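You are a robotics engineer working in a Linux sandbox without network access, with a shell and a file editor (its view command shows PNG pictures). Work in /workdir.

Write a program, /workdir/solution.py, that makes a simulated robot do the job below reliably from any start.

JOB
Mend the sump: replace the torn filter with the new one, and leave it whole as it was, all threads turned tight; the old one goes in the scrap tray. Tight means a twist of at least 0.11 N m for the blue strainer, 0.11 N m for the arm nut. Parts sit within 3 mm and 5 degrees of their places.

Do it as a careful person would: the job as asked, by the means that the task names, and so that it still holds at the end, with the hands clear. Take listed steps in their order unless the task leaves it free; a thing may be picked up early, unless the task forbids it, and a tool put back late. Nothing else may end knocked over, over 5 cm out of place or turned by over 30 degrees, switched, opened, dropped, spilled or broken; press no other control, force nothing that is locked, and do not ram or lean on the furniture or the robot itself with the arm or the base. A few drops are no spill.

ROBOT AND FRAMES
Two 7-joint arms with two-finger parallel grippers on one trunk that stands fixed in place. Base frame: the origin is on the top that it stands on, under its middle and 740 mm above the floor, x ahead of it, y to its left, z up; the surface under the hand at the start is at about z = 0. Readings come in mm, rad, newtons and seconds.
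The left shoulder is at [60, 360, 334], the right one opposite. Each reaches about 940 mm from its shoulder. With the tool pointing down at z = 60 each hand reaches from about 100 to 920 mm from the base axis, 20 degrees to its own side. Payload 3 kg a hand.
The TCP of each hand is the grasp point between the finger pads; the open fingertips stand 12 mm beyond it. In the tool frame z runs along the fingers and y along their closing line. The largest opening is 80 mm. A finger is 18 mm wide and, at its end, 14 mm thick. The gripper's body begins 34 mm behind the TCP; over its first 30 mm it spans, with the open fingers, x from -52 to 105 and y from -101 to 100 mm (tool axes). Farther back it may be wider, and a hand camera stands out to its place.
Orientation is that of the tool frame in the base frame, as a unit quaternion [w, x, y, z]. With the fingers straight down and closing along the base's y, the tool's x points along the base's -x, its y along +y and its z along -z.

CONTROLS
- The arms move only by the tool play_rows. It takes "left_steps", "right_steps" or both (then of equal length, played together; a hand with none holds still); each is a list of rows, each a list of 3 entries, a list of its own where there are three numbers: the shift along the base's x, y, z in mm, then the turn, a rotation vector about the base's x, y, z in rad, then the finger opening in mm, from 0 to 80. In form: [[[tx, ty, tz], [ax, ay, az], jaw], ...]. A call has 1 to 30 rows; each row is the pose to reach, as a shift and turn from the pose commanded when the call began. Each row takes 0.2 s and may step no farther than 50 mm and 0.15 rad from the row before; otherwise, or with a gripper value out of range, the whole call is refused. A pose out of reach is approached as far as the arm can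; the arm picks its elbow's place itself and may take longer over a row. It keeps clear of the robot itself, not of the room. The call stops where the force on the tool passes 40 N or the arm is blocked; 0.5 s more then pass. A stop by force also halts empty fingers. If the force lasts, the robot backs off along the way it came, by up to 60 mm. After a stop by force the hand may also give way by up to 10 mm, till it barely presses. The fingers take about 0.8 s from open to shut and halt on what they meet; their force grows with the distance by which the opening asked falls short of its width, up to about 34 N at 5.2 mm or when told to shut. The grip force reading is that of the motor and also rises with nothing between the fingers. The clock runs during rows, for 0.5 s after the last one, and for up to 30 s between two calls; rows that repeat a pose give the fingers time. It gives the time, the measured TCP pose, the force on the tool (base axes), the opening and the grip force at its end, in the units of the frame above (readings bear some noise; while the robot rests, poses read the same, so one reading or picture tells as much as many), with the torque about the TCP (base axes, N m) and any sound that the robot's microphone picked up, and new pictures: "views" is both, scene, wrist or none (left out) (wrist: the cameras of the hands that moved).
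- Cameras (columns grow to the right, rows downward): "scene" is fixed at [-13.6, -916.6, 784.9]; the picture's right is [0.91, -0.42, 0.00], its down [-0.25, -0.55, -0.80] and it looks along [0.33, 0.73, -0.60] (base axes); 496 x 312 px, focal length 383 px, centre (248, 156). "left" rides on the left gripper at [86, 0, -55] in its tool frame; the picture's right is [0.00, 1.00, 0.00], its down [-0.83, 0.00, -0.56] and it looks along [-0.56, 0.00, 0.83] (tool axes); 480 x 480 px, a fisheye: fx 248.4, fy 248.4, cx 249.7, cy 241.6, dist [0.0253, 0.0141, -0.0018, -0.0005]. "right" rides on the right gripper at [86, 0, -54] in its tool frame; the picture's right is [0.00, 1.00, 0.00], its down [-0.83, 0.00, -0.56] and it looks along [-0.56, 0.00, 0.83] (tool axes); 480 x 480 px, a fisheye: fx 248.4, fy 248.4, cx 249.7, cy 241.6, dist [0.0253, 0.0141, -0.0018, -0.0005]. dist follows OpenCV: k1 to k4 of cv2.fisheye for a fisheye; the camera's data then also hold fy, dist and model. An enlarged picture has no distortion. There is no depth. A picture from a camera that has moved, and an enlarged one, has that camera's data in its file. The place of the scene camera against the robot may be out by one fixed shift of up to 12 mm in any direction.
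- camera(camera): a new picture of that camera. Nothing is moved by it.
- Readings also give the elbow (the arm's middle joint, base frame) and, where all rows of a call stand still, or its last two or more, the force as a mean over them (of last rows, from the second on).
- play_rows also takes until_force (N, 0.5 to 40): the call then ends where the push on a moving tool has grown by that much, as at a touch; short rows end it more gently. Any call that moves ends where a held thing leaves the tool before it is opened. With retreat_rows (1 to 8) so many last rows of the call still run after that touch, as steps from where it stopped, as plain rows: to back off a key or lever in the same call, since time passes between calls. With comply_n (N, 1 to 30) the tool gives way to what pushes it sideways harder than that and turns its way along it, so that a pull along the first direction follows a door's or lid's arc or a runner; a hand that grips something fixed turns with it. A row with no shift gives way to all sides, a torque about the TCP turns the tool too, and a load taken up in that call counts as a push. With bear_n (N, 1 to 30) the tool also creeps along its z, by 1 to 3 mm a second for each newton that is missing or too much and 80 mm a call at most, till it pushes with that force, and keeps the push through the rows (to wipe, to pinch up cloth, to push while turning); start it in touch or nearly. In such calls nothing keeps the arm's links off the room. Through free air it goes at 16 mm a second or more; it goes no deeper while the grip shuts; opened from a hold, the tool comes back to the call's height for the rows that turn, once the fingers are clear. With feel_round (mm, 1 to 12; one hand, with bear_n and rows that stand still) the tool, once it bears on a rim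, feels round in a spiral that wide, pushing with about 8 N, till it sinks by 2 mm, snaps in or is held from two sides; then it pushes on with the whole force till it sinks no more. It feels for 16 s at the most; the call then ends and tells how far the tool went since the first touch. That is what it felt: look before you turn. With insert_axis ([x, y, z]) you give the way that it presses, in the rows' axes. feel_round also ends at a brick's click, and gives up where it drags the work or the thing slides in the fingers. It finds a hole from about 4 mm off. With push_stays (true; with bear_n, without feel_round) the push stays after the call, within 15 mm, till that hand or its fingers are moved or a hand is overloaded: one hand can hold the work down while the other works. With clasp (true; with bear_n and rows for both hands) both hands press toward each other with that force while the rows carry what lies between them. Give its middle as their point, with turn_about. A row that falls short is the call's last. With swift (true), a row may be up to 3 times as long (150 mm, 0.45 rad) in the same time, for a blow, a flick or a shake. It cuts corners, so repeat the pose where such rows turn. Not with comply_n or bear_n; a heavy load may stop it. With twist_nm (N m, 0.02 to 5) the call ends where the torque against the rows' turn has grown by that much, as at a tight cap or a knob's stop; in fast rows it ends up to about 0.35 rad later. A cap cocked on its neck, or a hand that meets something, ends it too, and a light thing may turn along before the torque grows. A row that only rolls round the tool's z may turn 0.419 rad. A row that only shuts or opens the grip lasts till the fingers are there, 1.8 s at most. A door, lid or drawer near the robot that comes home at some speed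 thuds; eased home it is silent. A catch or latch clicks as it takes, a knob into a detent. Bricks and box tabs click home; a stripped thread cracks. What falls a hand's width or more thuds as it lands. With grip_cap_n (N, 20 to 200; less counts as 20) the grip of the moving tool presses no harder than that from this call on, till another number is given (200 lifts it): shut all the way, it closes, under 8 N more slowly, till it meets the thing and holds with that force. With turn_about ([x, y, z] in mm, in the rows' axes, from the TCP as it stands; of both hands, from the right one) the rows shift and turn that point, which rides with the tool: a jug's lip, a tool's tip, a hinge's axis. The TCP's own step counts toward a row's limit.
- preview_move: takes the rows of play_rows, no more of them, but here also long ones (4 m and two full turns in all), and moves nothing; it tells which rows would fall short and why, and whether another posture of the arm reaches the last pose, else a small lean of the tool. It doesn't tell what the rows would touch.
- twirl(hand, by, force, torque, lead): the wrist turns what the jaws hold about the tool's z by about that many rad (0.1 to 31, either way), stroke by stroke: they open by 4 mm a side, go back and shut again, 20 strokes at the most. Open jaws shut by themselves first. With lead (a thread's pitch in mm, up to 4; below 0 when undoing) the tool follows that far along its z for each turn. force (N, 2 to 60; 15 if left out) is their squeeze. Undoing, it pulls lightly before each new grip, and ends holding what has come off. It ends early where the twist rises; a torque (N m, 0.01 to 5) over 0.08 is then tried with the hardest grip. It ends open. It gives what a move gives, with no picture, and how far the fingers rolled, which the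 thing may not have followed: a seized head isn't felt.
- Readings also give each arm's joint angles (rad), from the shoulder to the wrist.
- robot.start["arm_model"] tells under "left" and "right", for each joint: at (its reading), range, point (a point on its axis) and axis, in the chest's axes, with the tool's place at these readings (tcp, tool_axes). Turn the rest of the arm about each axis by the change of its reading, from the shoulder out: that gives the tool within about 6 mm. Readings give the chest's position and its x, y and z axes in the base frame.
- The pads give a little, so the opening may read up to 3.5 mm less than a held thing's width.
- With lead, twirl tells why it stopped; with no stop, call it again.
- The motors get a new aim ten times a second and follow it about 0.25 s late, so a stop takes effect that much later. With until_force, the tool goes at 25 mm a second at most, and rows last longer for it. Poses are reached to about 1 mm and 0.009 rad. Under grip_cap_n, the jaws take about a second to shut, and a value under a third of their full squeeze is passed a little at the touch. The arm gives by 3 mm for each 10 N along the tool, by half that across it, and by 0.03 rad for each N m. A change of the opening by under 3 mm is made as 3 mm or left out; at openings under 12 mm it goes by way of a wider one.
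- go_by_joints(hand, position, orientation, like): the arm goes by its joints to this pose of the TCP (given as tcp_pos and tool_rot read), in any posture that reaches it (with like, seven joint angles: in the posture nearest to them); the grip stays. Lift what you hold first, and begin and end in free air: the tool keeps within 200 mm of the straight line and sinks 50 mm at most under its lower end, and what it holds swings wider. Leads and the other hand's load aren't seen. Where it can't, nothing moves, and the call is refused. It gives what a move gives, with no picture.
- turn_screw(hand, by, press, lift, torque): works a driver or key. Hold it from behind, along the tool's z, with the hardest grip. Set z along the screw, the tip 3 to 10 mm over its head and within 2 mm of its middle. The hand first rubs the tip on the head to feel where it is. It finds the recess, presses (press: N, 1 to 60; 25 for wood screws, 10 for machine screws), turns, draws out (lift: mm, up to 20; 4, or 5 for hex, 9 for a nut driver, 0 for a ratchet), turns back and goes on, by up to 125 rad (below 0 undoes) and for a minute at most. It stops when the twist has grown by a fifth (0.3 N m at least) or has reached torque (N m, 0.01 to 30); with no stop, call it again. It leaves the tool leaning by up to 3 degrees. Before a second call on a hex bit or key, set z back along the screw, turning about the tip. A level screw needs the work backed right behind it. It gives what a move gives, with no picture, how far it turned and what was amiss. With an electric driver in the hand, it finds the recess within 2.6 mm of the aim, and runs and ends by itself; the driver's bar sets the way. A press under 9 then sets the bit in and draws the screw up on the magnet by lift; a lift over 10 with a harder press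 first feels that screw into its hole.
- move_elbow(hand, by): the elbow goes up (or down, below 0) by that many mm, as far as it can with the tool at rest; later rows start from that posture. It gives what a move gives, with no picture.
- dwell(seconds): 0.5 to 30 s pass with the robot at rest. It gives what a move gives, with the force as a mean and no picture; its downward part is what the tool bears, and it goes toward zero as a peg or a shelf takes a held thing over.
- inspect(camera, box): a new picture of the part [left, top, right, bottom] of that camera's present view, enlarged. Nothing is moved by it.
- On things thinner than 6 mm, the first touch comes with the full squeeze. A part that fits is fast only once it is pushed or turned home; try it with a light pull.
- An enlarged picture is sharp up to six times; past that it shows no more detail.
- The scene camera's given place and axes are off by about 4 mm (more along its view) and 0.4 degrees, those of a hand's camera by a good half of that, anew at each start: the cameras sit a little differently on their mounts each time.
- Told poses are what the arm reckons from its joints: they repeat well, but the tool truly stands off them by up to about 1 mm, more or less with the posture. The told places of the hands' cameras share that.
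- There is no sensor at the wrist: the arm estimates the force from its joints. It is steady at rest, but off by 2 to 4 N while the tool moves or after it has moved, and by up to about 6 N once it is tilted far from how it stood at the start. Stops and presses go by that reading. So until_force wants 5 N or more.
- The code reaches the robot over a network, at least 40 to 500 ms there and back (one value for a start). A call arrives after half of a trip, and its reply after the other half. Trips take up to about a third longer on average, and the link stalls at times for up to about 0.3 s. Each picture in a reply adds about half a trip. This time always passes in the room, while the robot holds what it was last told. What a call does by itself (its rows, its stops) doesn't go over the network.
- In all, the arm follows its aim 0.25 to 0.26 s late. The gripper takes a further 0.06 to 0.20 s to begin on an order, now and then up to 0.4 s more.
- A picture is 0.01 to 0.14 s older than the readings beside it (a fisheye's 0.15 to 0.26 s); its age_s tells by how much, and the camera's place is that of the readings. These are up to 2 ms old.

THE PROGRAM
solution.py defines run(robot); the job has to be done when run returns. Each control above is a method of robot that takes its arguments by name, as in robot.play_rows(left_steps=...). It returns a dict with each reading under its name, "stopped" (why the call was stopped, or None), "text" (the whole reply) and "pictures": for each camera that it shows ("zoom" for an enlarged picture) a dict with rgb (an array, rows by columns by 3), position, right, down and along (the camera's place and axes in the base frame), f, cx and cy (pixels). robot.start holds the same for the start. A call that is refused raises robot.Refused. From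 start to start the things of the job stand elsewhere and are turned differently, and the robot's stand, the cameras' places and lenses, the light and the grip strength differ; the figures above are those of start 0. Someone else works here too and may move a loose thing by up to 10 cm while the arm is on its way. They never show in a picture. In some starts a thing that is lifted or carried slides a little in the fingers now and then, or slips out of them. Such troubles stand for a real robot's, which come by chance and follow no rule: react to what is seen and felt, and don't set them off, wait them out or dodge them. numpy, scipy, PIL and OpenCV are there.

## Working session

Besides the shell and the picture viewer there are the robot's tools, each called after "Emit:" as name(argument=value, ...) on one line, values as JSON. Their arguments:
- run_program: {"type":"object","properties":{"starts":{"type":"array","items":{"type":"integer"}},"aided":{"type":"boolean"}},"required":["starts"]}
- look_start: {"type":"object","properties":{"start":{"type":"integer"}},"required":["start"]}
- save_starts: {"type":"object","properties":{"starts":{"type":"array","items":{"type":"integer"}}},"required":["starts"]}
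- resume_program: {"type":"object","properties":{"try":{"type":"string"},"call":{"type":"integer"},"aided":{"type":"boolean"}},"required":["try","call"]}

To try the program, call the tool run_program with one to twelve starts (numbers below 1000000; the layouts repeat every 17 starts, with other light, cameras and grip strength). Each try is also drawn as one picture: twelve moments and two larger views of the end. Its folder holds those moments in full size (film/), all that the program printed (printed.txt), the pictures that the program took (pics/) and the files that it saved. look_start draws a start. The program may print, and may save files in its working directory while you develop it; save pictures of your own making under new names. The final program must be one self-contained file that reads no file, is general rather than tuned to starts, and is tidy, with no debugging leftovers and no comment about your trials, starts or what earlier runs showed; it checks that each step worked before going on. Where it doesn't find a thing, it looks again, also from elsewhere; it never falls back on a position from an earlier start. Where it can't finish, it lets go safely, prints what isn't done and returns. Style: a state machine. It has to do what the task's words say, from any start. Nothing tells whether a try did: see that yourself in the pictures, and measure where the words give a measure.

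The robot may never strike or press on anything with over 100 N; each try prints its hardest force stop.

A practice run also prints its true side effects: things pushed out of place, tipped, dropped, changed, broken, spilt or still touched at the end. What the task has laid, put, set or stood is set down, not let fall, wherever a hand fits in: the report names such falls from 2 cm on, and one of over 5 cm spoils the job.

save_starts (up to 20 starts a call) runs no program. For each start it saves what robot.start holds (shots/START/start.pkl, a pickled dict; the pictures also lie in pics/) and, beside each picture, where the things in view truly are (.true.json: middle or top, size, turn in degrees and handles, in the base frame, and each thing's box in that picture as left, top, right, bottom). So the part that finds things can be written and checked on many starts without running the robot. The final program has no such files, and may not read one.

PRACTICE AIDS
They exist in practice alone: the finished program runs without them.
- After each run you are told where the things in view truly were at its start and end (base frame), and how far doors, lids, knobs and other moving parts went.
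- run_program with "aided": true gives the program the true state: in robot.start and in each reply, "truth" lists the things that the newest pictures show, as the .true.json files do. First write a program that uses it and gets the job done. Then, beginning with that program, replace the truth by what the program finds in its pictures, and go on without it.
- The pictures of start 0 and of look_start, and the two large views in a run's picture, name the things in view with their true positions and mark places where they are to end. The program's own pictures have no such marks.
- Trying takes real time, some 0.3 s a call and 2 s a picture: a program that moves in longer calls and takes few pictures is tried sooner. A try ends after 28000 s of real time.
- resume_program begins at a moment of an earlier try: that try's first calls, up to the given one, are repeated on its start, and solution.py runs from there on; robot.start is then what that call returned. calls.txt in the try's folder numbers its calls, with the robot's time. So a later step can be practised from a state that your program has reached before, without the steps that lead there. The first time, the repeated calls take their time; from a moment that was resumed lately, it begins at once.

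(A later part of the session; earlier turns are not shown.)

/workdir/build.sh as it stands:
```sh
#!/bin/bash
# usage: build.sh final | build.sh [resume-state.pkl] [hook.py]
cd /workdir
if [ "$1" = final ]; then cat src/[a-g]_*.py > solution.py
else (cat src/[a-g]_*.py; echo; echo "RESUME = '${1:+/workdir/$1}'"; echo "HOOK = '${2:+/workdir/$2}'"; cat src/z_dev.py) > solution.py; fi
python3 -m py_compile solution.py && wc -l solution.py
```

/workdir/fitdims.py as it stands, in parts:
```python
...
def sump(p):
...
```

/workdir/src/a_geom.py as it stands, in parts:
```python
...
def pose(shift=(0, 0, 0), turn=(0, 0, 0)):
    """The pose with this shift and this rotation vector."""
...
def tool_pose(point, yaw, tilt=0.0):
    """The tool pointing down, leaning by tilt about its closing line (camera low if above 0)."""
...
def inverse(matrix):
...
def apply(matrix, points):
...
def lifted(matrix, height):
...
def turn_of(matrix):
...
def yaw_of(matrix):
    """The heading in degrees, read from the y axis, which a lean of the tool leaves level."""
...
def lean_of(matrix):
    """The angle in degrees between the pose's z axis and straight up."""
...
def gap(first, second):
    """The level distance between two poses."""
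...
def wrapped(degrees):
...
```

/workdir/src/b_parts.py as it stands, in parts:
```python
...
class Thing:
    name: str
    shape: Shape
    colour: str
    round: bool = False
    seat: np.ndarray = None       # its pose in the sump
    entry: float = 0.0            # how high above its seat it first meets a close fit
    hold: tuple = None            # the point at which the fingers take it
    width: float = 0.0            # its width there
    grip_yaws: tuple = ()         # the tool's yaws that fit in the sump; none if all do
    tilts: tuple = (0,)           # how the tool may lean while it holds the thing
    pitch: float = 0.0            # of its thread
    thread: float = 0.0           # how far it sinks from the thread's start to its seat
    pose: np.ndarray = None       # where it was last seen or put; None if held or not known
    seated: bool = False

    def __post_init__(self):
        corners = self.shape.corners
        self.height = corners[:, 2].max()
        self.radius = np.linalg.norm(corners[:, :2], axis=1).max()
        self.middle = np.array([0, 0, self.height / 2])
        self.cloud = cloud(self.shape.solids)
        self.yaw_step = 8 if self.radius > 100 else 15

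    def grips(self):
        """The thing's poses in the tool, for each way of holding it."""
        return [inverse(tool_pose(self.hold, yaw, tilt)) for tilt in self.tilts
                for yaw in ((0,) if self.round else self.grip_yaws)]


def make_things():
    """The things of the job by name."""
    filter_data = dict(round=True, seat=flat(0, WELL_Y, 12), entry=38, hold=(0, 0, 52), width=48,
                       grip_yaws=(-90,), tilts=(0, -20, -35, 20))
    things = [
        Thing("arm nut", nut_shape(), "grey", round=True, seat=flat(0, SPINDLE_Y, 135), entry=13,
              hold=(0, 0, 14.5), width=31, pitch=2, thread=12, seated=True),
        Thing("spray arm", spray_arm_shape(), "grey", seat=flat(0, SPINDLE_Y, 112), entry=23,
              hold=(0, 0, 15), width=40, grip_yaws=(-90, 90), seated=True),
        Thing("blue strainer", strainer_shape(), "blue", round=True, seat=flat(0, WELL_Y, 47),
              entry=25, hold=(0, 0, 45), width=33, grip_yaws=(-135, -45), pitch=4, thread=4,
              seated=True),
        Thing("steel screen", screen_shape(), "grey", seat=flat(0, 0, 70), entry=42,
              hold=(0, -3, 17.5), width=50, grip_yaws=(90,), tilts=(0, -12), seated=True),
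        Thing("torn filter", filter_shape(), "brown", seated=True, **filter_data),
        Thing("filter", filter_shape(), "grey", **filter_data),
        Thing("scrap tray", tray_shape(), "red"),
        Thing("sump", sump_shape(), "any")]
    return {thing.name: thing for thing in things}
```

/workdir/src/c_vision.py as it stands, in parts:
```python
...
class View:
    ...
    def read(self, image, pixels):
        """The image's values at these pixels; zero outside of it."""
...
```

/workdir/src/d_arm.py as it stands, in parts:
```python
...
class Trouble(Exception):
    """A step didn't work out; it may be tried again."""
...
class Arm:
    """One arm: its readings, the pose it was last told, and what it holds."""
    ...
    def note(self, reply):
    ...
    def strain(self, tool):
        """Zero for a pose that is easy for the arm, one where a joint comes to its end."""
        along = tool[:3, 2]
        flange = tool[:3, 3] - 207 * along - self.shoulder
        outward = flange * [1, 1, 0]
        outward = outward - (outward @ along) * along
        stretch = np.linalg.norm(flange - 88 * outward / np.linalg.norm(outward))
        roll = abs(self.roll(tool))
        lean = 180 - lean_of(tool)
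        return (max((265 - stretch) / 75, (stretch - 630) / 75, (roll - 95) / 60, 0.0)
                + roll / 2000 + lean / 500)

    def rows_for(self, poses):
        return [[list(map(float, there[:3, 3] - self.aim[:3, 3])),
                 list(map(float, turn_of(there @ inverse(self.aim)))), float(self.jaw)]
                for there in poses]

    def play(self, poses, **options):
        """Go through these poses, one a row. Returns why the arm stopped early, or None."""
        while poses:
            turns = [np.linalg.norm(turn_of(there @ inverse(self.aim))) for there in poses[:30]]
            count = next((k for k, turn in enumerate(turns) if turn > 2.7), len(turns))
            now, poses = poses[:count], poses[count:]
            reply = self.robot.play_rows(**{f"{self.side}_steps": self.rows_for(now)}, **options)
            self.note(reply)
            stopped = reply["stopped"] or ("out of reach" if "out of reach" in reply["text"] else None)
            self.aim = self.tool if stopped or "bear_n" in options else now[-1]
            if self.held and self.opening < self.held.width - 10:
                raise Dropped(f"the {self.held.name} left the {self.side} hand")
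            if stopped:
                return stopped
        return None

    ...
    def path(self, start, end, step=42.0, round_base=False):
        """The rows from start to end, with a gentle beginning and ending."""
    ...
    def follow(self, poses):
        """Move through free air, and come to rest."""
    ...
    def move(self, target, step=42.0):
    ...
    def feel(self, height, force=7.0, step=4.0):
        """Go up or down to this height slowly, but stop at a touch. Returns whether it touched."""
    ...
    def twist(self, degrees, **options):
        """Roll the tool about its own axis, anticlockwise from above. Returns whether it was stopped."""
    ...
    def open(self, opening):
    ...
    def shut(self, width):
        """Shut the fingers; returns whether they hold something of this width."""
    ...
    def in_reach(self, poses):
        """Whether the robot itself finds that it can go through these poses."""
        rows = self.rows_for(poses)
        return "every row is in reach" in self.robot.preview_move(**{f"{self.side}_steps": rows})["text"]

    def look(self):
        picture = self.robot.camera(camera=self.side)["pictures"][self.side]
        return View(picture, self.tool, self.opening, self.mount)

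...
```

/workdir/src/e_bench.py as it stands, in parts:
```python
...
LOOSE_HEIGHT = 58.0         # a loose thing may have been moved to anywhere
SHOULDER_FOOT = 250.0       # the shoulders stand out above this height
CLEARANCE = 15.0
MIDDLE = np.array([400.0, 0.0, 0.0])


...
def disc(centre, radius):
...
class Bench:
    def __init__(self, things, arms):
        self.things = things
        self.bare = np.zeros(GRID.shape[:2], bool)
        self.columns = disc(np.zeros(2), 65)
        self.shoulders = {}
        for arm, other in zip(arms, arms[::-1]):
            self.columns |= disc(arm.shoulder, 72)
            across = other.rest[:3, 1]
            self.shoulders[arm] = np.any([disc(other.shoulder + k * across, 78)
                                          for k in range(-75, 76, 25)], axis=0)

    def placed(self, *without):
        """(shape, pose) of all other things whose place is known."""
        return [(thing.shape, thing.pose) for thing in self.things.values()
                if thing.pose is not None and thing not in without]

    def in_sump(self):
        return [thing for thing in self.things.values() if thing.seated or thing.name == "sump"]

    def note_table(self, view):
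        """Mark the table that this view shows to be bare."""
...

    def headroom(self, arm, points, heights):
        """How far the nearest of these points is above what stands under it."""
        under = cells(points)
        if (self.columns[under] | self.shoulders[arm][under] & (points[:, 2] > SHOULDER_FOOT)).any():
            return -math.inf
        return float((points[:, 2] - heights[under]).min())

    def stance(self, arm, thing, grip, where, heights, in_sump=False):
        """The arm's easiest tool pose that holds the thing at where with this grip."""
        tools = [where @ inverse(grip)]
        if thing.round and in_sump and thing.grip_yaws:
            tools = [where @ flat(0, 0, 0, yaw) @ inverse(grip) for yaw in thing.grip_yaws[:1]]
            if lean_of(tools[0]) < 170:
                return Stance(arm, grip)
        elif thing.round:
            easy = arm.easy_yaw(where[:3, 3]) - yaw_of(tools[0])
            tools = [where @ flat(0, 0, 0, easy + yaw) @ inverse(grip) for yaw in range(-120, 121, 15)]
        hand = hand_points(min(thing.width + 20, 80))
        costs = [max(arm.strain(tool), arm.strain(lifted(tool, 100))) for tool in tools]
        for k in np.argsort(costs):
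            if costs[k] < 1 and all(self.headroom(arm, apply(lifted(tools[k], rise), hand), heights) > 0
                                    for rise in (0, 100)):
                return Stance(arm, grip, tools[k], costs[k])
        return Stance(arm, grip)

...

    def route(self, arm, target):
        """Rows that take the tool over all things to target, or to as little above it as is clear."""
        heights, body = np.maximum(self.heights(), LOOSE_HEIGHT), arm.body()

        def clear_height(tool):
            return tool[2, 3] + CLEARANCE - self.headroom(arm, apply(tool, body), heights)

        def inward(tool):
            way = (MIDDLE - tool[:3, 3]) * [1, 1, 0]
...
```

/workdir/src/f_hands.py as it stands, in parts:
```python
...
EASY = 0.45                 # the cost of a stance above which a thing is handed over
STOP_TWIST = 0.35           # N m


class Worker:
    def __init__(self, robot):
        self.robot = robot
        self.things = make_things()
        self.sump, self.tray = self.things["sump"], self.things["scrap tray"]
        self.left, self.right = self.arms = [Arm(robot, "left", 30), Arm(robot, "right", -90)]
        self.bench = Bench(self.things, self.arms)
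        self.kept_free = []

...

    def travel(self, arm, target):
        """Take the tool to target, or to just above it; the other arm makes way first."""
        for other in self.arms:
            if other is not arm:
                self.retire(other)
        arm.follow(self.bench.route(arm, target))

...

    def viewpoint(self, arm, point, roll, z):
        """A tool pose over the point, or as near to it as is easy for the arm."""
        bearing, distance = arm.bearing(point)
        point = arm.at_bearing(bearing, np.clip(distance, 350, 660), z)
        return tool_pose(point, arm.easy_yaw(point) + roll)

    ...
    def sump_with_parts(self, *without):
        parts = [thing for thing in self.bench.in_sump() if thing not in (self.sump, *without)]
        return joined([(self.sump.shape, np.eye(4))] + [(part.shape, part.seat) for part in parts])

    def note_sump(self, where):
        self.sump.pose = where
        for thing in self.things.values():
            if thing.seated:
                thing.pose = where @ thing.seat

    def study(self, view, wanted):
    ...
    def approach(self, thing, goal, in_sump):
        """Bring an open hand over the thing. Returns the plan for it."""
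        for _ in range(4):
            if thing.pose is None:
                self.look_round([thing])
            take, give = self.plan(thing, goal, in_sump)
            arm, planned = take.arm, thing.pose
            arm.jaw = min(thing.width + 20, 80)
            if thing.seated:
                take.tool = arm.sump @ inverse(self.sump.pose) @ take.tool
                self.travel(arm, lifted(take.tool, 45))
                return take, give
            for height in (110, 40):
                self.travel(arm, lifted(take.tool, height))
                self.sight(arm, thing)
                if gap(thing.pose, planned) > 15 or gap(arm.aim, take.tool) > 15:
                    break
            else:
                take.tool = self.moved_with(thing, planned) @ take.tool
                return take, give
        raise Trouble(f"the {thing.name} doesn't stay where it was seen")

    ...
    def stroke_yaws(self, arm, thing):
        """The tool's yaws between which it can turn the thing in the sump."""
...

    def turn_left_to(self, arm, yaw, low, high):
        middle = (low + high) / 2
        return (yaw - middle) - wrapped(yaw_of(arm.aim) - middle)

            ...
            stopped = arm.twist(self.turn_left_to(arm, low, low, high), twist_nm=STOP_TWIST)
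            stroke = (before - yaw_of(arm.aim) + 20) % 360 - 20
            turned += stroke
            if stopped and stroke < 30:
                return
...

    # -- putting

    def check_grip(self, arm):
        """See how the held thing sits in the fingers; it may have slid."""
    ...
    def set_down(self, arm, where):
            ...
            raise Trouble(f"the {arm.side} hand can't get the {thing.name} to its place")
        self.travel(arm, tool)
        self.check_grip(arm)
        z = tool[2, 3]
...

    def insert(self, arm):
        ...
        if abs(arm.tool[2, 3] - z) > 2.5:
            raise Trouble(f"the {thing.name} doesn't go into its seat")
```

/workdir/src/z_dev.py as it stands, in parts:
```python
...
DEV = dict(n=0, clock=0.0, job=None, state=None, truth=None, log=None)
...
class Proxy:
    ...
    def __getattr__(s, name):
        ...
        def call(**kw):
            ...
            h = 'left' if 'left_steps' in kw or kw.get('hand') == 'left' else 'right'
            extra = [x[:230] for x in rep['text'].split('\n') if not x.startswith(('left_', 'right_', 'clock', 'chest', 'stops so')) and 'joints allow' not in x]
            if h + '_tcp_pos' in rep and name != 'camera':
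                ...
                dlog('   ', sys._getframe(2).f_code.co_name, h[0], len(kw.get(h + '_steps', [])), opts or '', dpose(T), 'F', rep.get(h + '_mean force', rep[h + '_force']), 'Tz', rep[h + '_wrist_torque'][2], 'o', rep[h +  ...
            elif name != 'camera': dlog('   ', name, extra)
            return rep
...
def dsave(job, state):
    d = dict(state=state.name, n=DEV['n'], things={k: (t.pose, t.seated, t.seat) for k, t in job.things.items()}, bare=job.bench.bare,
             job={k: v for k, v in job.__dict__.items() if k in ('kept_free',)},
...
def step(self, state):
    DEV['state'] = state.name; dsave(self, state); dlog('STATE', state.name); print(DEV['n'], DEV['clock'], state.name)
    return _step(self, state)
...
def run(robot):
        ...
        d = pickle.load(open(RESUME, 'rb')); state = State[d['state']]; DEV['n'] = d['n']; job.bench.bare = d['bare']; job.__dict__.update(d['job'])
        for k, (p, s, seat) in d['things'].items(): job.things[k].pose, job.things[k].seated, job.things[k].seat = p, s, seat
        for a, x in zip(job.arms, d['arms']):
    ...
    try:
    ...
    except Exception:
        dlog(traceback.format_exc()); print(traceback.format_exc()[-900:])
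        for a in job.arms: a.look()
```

```bash
cd /workdir && python3 - <<'EOF'
p='src/d_arm.py'; s=open(p).read()
s=s.replace('''        roll = abs(self.roll(tool))
        lean = 180 - lean_of(tool)
        return (max((265 - stretch) / 75, (stretch - 630) / 75, (roll - 95) / 60, 0.0)
                + roll / 2000 + lean / 500)
''','''        across = -2 * self.shoulder[:2] * [0, 1]
        passing = np.clip(across @ flange[:2] / (flange[:2] @ flange[:2]), 0, 1) * flange[:2] - across
        roll, lean = abs(self.roll(tool)), 180 - lean_of(tool)
        return max((265 - stretch) / 85, (stretch - 630) / 75, (roll - 95) / 60,
                   (260 - np.linalg.norm(passing)) / 75, 0.0) + roll / 2000 + lean / 500
''')
s=s.replace('''"""Zero for a pose that is easy for the arm, one where a joint comes to its end."""''','''"""Zero for an easy pose; one where a joint comes to its end or the other arm is met."""''')
a=s.index('    def rows_for'); b=s.index('            reply = self.robot.play_rows')
s=s[:a]+'''    def rows_for(self, poses):
        rows, before = [], np.zeros(3)
        for there in poses:
            turn = turn_of(there @ inverse(self.aim))
            if np.linalg.norm(turn - before) > math.pi:
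                turn = turn * (1 - math.tau / np.linalg.norm(turn))
            rows.append([(there[:3, 3] - self.aim[:3, 3]).tolist(), turn.tolist(), float(self.jaw)])
            before = turn
        return rows

    def play(self, poses, **options):
        """Go through these poses, one a row. Returns why the arm stopped early, or None."""
        while poses:
            now, poses = poses[:30], poses[30:]
'''+s[b:]
s=s.replace('''        rows = self.rows_for(poses)
        return''','''        rows = self.rows_for(poses)[::-math.ceil(len(poses) / 30)][::-1]
        return''')
s=s.replace('''    def look(self):''','''    def raise_elbow(self):
        """Bring the elbow back up if it has drifted to the side."""
        if abs(self.joints[2] * math.sin(self.joints[1])) > 0.3:
            self.note(self.robot.move_elbow(hand=self.side, by=150))

    def look(self):''')
open(p,'w').write(s)

p='src/e_bench.py'; s=open(p).read()
s=s.replace('''SHOULDER_FOOT = 250.0       # the shoulders stand out above this height
''','')
a=s.index('        self.columns = disc'); b=s.index('    def placed')
s=s[:a]+'''        self.columns = np.any([disc(np.zeros(2), 85)] + [disc(arm.shoulder, 90) for arm in arms], axis=0)
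        self.barred = []        # (arm, tool pose) that the robot has found out of its reach

'''+s[b:]
s=s.replace('''    def headroom(self, arm, points, heights):''','''    def headroom(self, points, heights):''')
s=s.replace('''        if (self.columns[under] | self.shoulders[arm][under] & (points[:, 2] > SHOULDER_FOOT)).any():
            return -math.inf
        return float((points[:, 2] - heights[under]).min())
''','''        return -math.inf if self.columns[under].any() else (points[:, 2] - heights[under]).min()

    def is_barred(self, arm, tool):
        return any(arm is who and gap(tool, there) < 40
                   and np.linalg.norm(turn_of(tool @ inverse(there))) < 0.3 for who, there in self.barred)
''')
s=s.replace('''            if costs[k] < 1 and all(self.headroom(arm, apply(lifted(tools[k], rise), hand), heights) > 0
                                    for rise in (0, 100)):''','''            if (costs[k] < 1.1 and self.headroom(apply(tools[k], hand), heights) > 0
                    and not self.is_barred(arm, tools[k])):''')
a=s.index('    def route(')
s=s[:a]+'''    def routes(self, arm, target):
        """Ways over all things to target, or to as little above it as is clear; the best first."""
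        heights, body = np.maximum(self.heights(), LOOSE_HEIGHT), arm.body()

        def clear_height(tool):
            return tool[2, 3] + CLEARANCE - self.headroom(apply(tool, body), heights)

        def inward(tool):
            way = (MIDDLE - tool[:3, 3]) * [1, 1, 0]
            return pose(way * min(1, 130 / (np.linalg.norm(way) + 1e-6))) @ tool

        def raised(tool, level):
            return lifted(tool, max(level - tool[2, 3], 0))

        def legs(stops, round_base=False):
            return [tool for a, b in zip(stops, stops[1:]) if not np.allclose(a, b, atol=1e-3)
                    for tool in arm.path(a, b, round_base=round_base)]

        start, routes = arm.aim, []
        end = raised(target, min(clear_height(target), CEILING))
        for stops in ([start, end], [start, inward(end), end], [start, inward(start), end],
                      [start, inward(start), inward(end), end]):
            for round_base in (False, True):
                level = 0.0
                for _ in range(3):
                    way = legs([raised(stop, level) for stop in stops], round_base)
                    lacking = [clear for tool in way if (clear := clear_height(tool)) > tool[2, 3] + 1]
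                    if not lacking or max(lacking) > CEILING:
                        break
                    level = max(lacking + [level])
                if not lacking:
                    way = legs([start, raised(start, level)]) + way + legs([raised(end, level), end])
                    routes.append((len(way) + 60 * max(map(arm.strain, way + [end])), way or [end]))
        return [way for _, way in sorted(routes, key=lambda route: route[0])]
'''
s=s.replace("CLEARANCE = 15.0\n","CLEARANCE = 15.0\nCEILING = 520.0\n")
open(p,'w').write(s)

p='src/f_hands.py'; s=open(p).read()
s=s.replace('Arm(robot, "right", -90)','Arm(robot, "right", -115)')
a=s.index('    def travel('); b=s.index('    def viewpoint')
s=s[:a]+'''    def travel(self, arm, target, then=None):
        """Take the tool to target or to just above it, from where it must be able to go on to then."""
        if target is not arm.rest:
            for other in self.arms:
                if other is not arm:
                    self.retire(other)
        for way in self.bench.routes(arm, target)[:4]:
            if arm.in_reach(way + ([] if then is None else arm.path(way[-1], then))):
                return arm.follow(way)
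        self.bench.barred.append((arm, target if then is None else then))
        raise Trouble(f"there is no clear way for the {arm.side} hand")

    def retire(self, arm):
        if gap(arm.aim, arm.rest) > 30:
            self.travel(arm, arm.rest)
            arm.raise_elbow()

'''+s[b:]
s=s.replace("self.travel(arm, lifted(take.tool, 45))","self.travel(arm, lifted(take.tool, 45), take.tool)")
s=s.replace("self.travel(arm, lifted(take.tool, height))","self.travel(arm, lifted(take.tool, height), take.tool)")
s=s.replace('''        self.travel(arm, tool)
        self.check_grip(arm)''','''        self.travel(arm, tool, tool)
        self.check_grip(arm)''')
a=s.index('    def turn_left_to'); b=s.index('    # -- putting')
s=s[:a]+'''    def stroke_to(self, arm, end):
        """The turn in degrees from the tool's yaw to the first (0) or last (1) yaw of a stroke."""
        yaws = self.stroke_yaws(arm, arm.held)
        return yaws[end] - np.mean(yaws) - wrapped(yaw_of(arm.aim) - np.mean(yaws))

    def new_grip(self, arm, end):
        """Let go of a threaded part, turn to one end of the stroke and take it again."""
        thing, turn = arm.held, self.stroke_to(arm, end)
        thing.seated = True
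        self.note_sump(self.sump.pose)
        arm.open(thing.width + 12)
        arm.twist(turn)
        arm.move(tool_pose(apply(arm.sump @ thing.in_sump(), thing.hold), yaw_of(arm.aim)))
        if not arm.shut(thing.width):
            raise Trouble(f"the fingers didn't get hold of the {thing.name} again")
        arm.held, arm.grip = thing, thing.grips()[0]

    def on_thread(self, arm):
        """Whether the held part withstands a light pull; if not, it ends a little lifted."""
        start = arm.aim
        if not arm.feel(start[2, 3] + 8, force=9, step=2):
            return False
        arm.move(start)
        return True

    def unscrew(self, arm):
        """Turn the held part back stroke by stroke, till it comes free."""
        thing = arm.held
        for _ in range(8 + 3 * round(thing.thread / thing.pitch)):
            stroke = self.stroke_to(arm, 1)
            arm.twist(stroke)
            thing.undone = min(thing.undone + thing.pitch * stroke / 360, thing.thread)
            if not self.on_thread(arm):
                return
            self.new_grip(arm, 0)
        raise Trouble(f"the {thing.name} doesn't come off its thread")

    def screw_in(self, arm):
        """Turn the held part down its thread till it stops, or the full grip slips on it."""
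        thing, left = arm.held, arm.held.undone
        for _ in range(10 + 3 * round(thing.thread / thing.pitch)):
            stroke = self.stroke_to(arm, 0)
            stopped = arm.twist(stroke, twist_nm=STOP_TWIST)
            left += thing.pitch * (stroke - self.stroke_to(arm, 0)) / 360
            thing.undone = max(left, 0.0)
            if not thing.seated and not self.on_thread(arm):
                raise Trouble(f"the {thing.name} didn't take its thread")
            room = self.stroke_to(arm, 0) < -15
            if stopped and left < thing.pitch and room and arm.twist(-15, twist_nm=MORE_TWIST):
                break
            if left < -1.5 * thing.pitch:
                break
            self.new_grip(arm, 1)
        else:
            raise Trouble(f"the {thing.name} jams on its thread")
        thing.undone = 0.0

'''+s[b:]
s=s.replace("STOP_TWIST = 0.35           # N m\n","STOP_TWIST = 0.35           # N m; the wrist's own friction may pass for this much\nMORE_TWIST = 0.15           # N m; what has to come on top of it at a true stop\n")
s=s.replace("thing.pose = where @ thing.seat\n","thing.pose = where @ thing.in_sump()\n")
s=s.replace("[(part.shape, part.seat) for part in parts]","[(part.shape, part.in_sump()) for part in parts]")
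s=s.replace('''            raise Trouble(f"the {thing.name} doesn't go into its seat")
''','''            raise Trouble(f"the {thing.name} doesn't go into its seat")
        thing.undone = thing.thread
''')
open(p,'w').write(s)
p='src/b_parts.py'; s=open(p).read()
s=s.replace('''    seated: bool = False
''','''    seated: bool = False          # in its seat, or on its thread
    undone: float = 0.0           # how far up its thread it then is
''')
s=s.replace('''    def grips(self):''','''    def in_sump(self):
        return lifted(self.seat, self.undone)

    def grips(self):''')
s=s.replace("pitch=4, thread=4,","pitch=4, thread=3.2,")
open(p,'w').write(s)
p='src/z_dev.py'; s=open(p).read()
s=s.replace("(t.pose, t.seated, t.seat) for","(t.pose, t.seated, t.seat, t.undone) for").replace("for k, (p, s, seat) in d['things'].items(): job.things[k].pose, job.things[k].seated, job.things[k].seat = p, s, seat","for k, x in d['things'].items(): job.things[k].pose, job.things[k].seated, job.things[k].seat, job.things[k].undone = x")
s=s.replace("'chest', 'stops so')","'chest', 'stops so', 'head pan')")
s=s.replace("elif name != 'camera': dlog","elif name != 'camera' and 'every row is in reach' not in rep['text']: dlog")
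s=s.replace("print(traceback.format_exc()[-900:])","print(DEV['n'], traceback.format_exc().strip().split('\\n')[-1][:200])")
s=s.replace("; print(DEV['n'], DEV['clock'], state.name)","; print(f\"{state.name}@{DEV['n']}\", end=' ')")
open(p,'w').write(s)
EOF
./build.sh
```

```text
1426 solution.py
```

Emit:
run_program(starts=[1,2,3,4,5,7,11,14], aided=true)

```text
start 1: the program ran to its end; ended at 609 s after 334 calls; force stops 0; side effects: none; picture: runs/018_start1/film.png
truly, at the start (base frame, mm): filter middle [148.0, -210.0, 29.0], turned 145.0 degrees; steel screen middle [370.0, -100.0, 81.0], turned -90.0 degrees; spray arm middle [370.0, -145.0, 123.0], turned -90.0 degrees; blue strainer middle [370.0, -60.0, 72.0], turned -90.0 degrees; arm nut middle [370.0, -145.0, 146.0], turned -90.0 degrees; scrap tray top [469.0, -356.0, 4.0], turned -59.0 degrees; sump leaflet middle [603.0, 118.0, 133.0], turned -87.0 degrees; scrap tray middle [469.0, -356.0, 14.0], turned -59.0 degrees
truly, at the end (base frame, mm): filter middle [148.0, -210.0, 29.0], turned 145.0 degrees; steel screen middle [358.0, -559.0, 11.0], turned -180.0 degrees; spray arm middle [601.0, -300.0, 11.0], turned -60.0 degrees; blue strainer middle [400.0, 220.0, 25.0], turned -172.0 degrees; arm nut middle [360.0, 120.0, 11.0], turned -67.0 degrees; torn filter middle [200.0, -20.0, 29.0], turned -115.0 degrees; scrap tray top [469.0, -356.0, 4.0], turned -59.0 degrees; sump leaflet middle [603.0, 118.0, 133.0], turned -87.0 degrees
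SURVEY@0 NUT_OFF@36 ARM_OFF@134 STRAINER_OUT@148 SCREEN_OUT@181 SCRAP@197 332 <run_path>.Trouble: the torn filter doesn't stay where it was seen

start 2: the program ran to its end; ended at 304 s after 186 calls; force stops 0; side effects: none; picture: runs/018_start2/film.png
truly, at the start (base frame, mm): filter middle [133.0, -210.0, 29.0], turned -41.0 degrees; steel screen middle [370.0, -100.0, 81.0], turned -90.0 degrees; spray arm middle [370.0, -145.0, 123.0], turned -90.0 degrees; blue strainer middle [370.0, -60.0, 72.0], turned -90.0 degrees; arm nut middle [370.0, -145.0, 146.0], turned -90.0 degrees; scrap tray top [262.0, -428.0, 4.0], turned 10.0 degrees; sump leaflet middle [590.0, 130.0, 133.0], turned -78.0 degrees; scrap tray middle [262.0, -428.0, 14.0], turned 10.0 degrees
truly, at the end (base frame, mm): filter middle [133.0, -210.0, 29.0], turned -41.0 degrees; steel screen middle [370.0, -100.0, 81.0], turned -90.0 degrees; spray arm middle [520.0, -299.0, 11.0], turned -150.0 degrees; blue strainer middle [195.0, 126.0, 26.0], turned -129.0 degrees; arm nut middle [541.0, -179.0, 11.0], turned -112.0 degrees; torn filter middle [370.0, -60.0, 41.0], turned -90.0 degrees; scrap tray top [262.0, -428.0, 4.0], turned 10.0 degrees; sump leaflet middle [590.0, 130.0, 133.0], turned -78.0 degrees
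SURVEY@0 NUT_OFF@36 ARM_OFF@136 STRAINER_OUT@148 184 <run_path>.Dropped: the blue strainer left the left hand

start 3: the program ran to its end; ended at 493 s after 276 calls; force stops 0; side effects: none; picture: runs/018_start3/film.png
truly, at the start (base frame, mm): filter middle [245.0, -350.0, 29.0], turned 87.0 degrees; steel screen middle [370.0, -150.0, 81.0], turned -90.0 degrees; spray arm middle [370.0, -195.0, 123.0], turned -90.0 degrees; blue strainer middle [370.0, -110.0, 72.0], turned -90.0 degrees; arm nut middle [370.0, -195.0, 146.0], turned -90.0 degrees; scrap tray top [523.0, -362.0, 4.0], turned -125.0 degrees; sump leaflet middle [586.0, 138.0, 133.0], turned -90.0 degrees
truly, at the end (base frame, mm): filter middle [245.0, -350.0, 29.0], turned 87.0 degrees; steel screen middle [379.0, -560.0, 11.0], turned -165.0 degrees; spray arm middle [280.0, 80.0, 11.0], turned -15.0 degrees; blue strainer middle [380.0, 160.0, 25.0], turned 178.0 degrees; arm nut middle [201.0, -140.0, 11.0], turned -111.0 degrees; torn filter middle [200.0, -21.0, 29.0], turned -107.0 degrees; scrap tray top [523.0, -362.0, 4.0], turned -125.0 degrees
SURVEY@0 NUT_OFF@36 ARM_OFF@134 STRAINER_OUT@146 SCREEN_OUT@176 SCRAP@191 274 <run_path>.Trouble: the torn filter is nowhere to be seen

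start 4: the program ran to its end; ended at 555 s after 339 calls; force stops 0; side effects: dw arm is still touched; picture: runs/018_start4/film.png
truly, at the start (base frame, mm): filter middle [279.0, -256.0, 29.0], turned -67.0 degrees; steel screen middle [320.0, -50.0, 81.0], turned -90.0 degrees; spray arm middle [320.0, -95.0, 123.0], turned -90.0 degrees; blue strainer middle [320.0, -10.0, 72.0], turned -90.0 degrees; arm nut middle [320.0, -95.0, 146.0], turned -90.0 degrees; scrap tray top [506.0, -351.0, 4.0], turned -92.0 degrees; sump leaflet middle [582.0, 182.0, 133.0], turned -87.0 degrees; scrap tray middle [506.0, -351.0, 14.0], turned -92.0 degrees
truly, at the end (base frame, mm): steel screen middle [321.0, -50.0, 81.0], turned -90.0 degrees; spray arm middle [302.0, 327.0, 11.0], turned -134.0 degrees; blue strainer middle [320.0, -10.0, 72.0], turned -96.0 degrees; arm nut middle [360.0, 160.0, 11.0], turned -58.0 degrees; sump leaflet middle [582.0, 182.0, 133.0], turned -87.0 degrees
SURVEY@0 NUT_OFF@36 ARM_OFF@134 STRAINER_OUT@150 SCREEN_OUT@182 SCRAP@198 FILTER_IN@232 SCREEN_IN@257 STRAINER_IN@280 ARM_ON@325 337 <run_path>.Trouble: the fingers met something on their way down to the spray arm

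start 5: the program ran to its end; ended at 752 s after 448 calls; force stops 0; side effects: none; picture: runs/018_start5/film.png
truly, at the start (base frame, mm): filter middle [416.0, -254.0, 29.0], turned 156.0 degrees; steel screen middle [320.0, -50.0, 81.0], turned -90.0 degrees; spray arm middle [320.0, -95.0, 123.0], turned -90.0 degrees; blue strainer middle [320.0, -10.0, 72.0], turned -90.0 degrees; arm nut middle [320.0, -95.0, 146.0], turned -90.0 degrees; scrap tray top [298.0, -420.0, 4.0], turned -121.0 degrees; sump leaflet middle [585.0, 210.0, 133.0], turned -88.0 degrees
truly, at the end (base frame, mm): steel screen middle [320.0, -50.0, 81.0], turned -90.0 degrees; spray arm middle [320.0, -95.0, 123.0], turned -90.0 degrees; blue strainer middle [320.0, -10.0, 72.0], turned -112.0 degrees; arm nut middle [320.0, -95.0, 146.0], turned 5.0 degrees; torn filter middle [305.0, -421.0, 33.0], turned -104.0 degrees; scrap tray top [298.0, -420.0, 4.0], turned -121.0 degrees
SURVEY@0 NUT_OFF@35 ARM_OFF@133 STRAINER_OUT@150 SCREEN_OUT@182 SCRAP@199 FILTER_IN@235 SCREEN_IN@259 STRAINER_IN@285 ARM_ON@330 NUT_ON@356 CHECK@446

start 7: the program ran to its end; ended at 777 s after 449 calls; force stops 0; side effects: none; picture: runs/018_start7/film.png
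truly, at the start (base frame, mm): filter middle [235.0, -485.0, 29.0], turned 67.0 degrees; steel screen middle [370.0, -200.0, 81.0], turned -90.0 degrees; spray arm middle [370.0, -245.0, 123.0], turned -90.0 degrees; blue strainer middle [370.0, -160.0, 72.0], turned -90.0 degrees; arm nut middle [370.0, -245.0, 146.0], turned -90.0 degrees; scrap tray top [479.0, -492.0, 4.0], turned -106.0 degrees; scrap tray middle [479.0, -492.0, 14.0], turned -106.0 degrees; sump leaflet middle [577.0, 149.0, 133.0], turned -72.0 degrees
truly, at the end (base frame, mm): steel screen middle [370.0, -200.0, 81.0], turned -90.0 degrees; spray arm middle [371.0, -245.0, 123.0], turned -90.0 degrees; blue strainer middle [370.0, -160.0, 72.0], turned -96.0 degrees; arm nut middle [370.0, -245.0, 146.0], turned 10.0 degrees; torn filter middle [478.0, -494.0, 33.0], turned -159.0 degrees; scrap tray top [479.0, -492.0, 4.0], turned -106.0 degrees
SURVEY@0 NUT_OFF@36 ARM_OFF@134 STRAINER_OUT@148 SCREEN_OUT@178 SCRAP@193 FILTER_IN@226 SCREEN_IN@268 STRAINER_IN@292 ARM_ON@337 NUT_ON@362 CHECK@447

start 11: the program ran to its end; ended at 624 s after 370 calls; force stops 0; side effects: dw nut is still touched; picture: runs/018_start11/film.png
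truly, at the start (base frame, mm): filter middle [80.0, -187.0, 29.0], turned -116.0 degrees; steel screen middle [320.0, -50.0, 81.0], turned -90.0 degrees; spray arm middle [320.0, -95.0, 123.0], turned -90.0 degrees; blue strainer middle [320.0, -10.0, 72.0], turned -90.0 degrees; arm nut middle [320.0, -95.0, 146.0], turned -90.0 degrees; scrap tray top [391.0, -289.0, 4.0], turned 62.0 degrees; sump leaflet middle [513.0, 285.0, 133.0], turned -86.0 degrees; scrap tray middle [391.0, -289.0, 14.0], turned 62.0 degrees
truly, at the end (base frame, mm): steel screen middle [320.0, -50.0, 81.0], turned -90.0 degrees; spray arm middle [320.0, -95.0, 123.0], turned -90.0 degrees; blue strainer middle [320.0, -10.0, 72.0], turned -95.0 degrees; arm nut middle [326.0, -95.0, 167.0], turned -158.0 degrees; torn filter middle [397.0, -287.0, 33.0], turned -108.0 degrees; scrap tray middle [391.0, -289.0, 14.0], turned 62.0 degrees; sump leaflet middle [513.0, 285.0, 133.0], turned -86.0 degrees
SURVEY@0 NUT_OFF@42 ARM_OFF@144 STRAINER_OUT@156 SCREEN_OUT@189 SCRAP@205 FILTER_IN@219 SCREEN_IN@256 STRAINER_IN@279 ARM_ON@323 NUT_ON@350 368 <run_path>.Trouble: the arm nut didn't take its thread

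start 14: the program ran to its end; ended at 378 s after 235 calls; force stops 0; side effects: none; picture: runs/018_start14/film.png
truly, at the start (base frame, mm): filter middle [316.0, -443.0, 29.0], turned 9.0 degrees; steel screen middle [320.0, -250.0, 81.0], turned -90.0 degrees; spray arm middle [320.0, -295.0, 123.0], turned -90.0 degrees; blue strainer middle [320.0, -210.0, 72.0], turned -90.0 degrees; arm nut middle [320.0, -295.0, 146.0], turned -90.0 degrees; scrap tray top [176.0, -617.0, 4.0], turned 42.0 degrees; sump leaflet middle [579.0, -5.0, 133.0], turned -89.0 degrees
truly, at the end (base frame, mm): filter middle [316.0, -443.0, 29.0], turned 9.0 degrees; steel screen middle [519.0, -439.0, 11.0], turned -135.0 degrees; spray arm middle [360.0, 180.0, 11.0], turned -75.0 degrees; blue strainer middle [199.0, -20.0, 25.0], turned 111.0 degrees; arm nut middle [159.0, -120.0, 11.0], turned -131.0 degrees; torn filter middle [320.0, -20.0, 29.0], turned -101.0 degrees; scrap tray top [176.0, -617.0, 4.0], turned 42.0 degrees
SURVEY@0 NUT_OFF@35 ARM_OFF@133 STRAINER_OUT@145 SCREEN_OUT@173 SCRAP@190 233 <run_path>.Trouble: the torn filter doesn't stay where it was seen
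```

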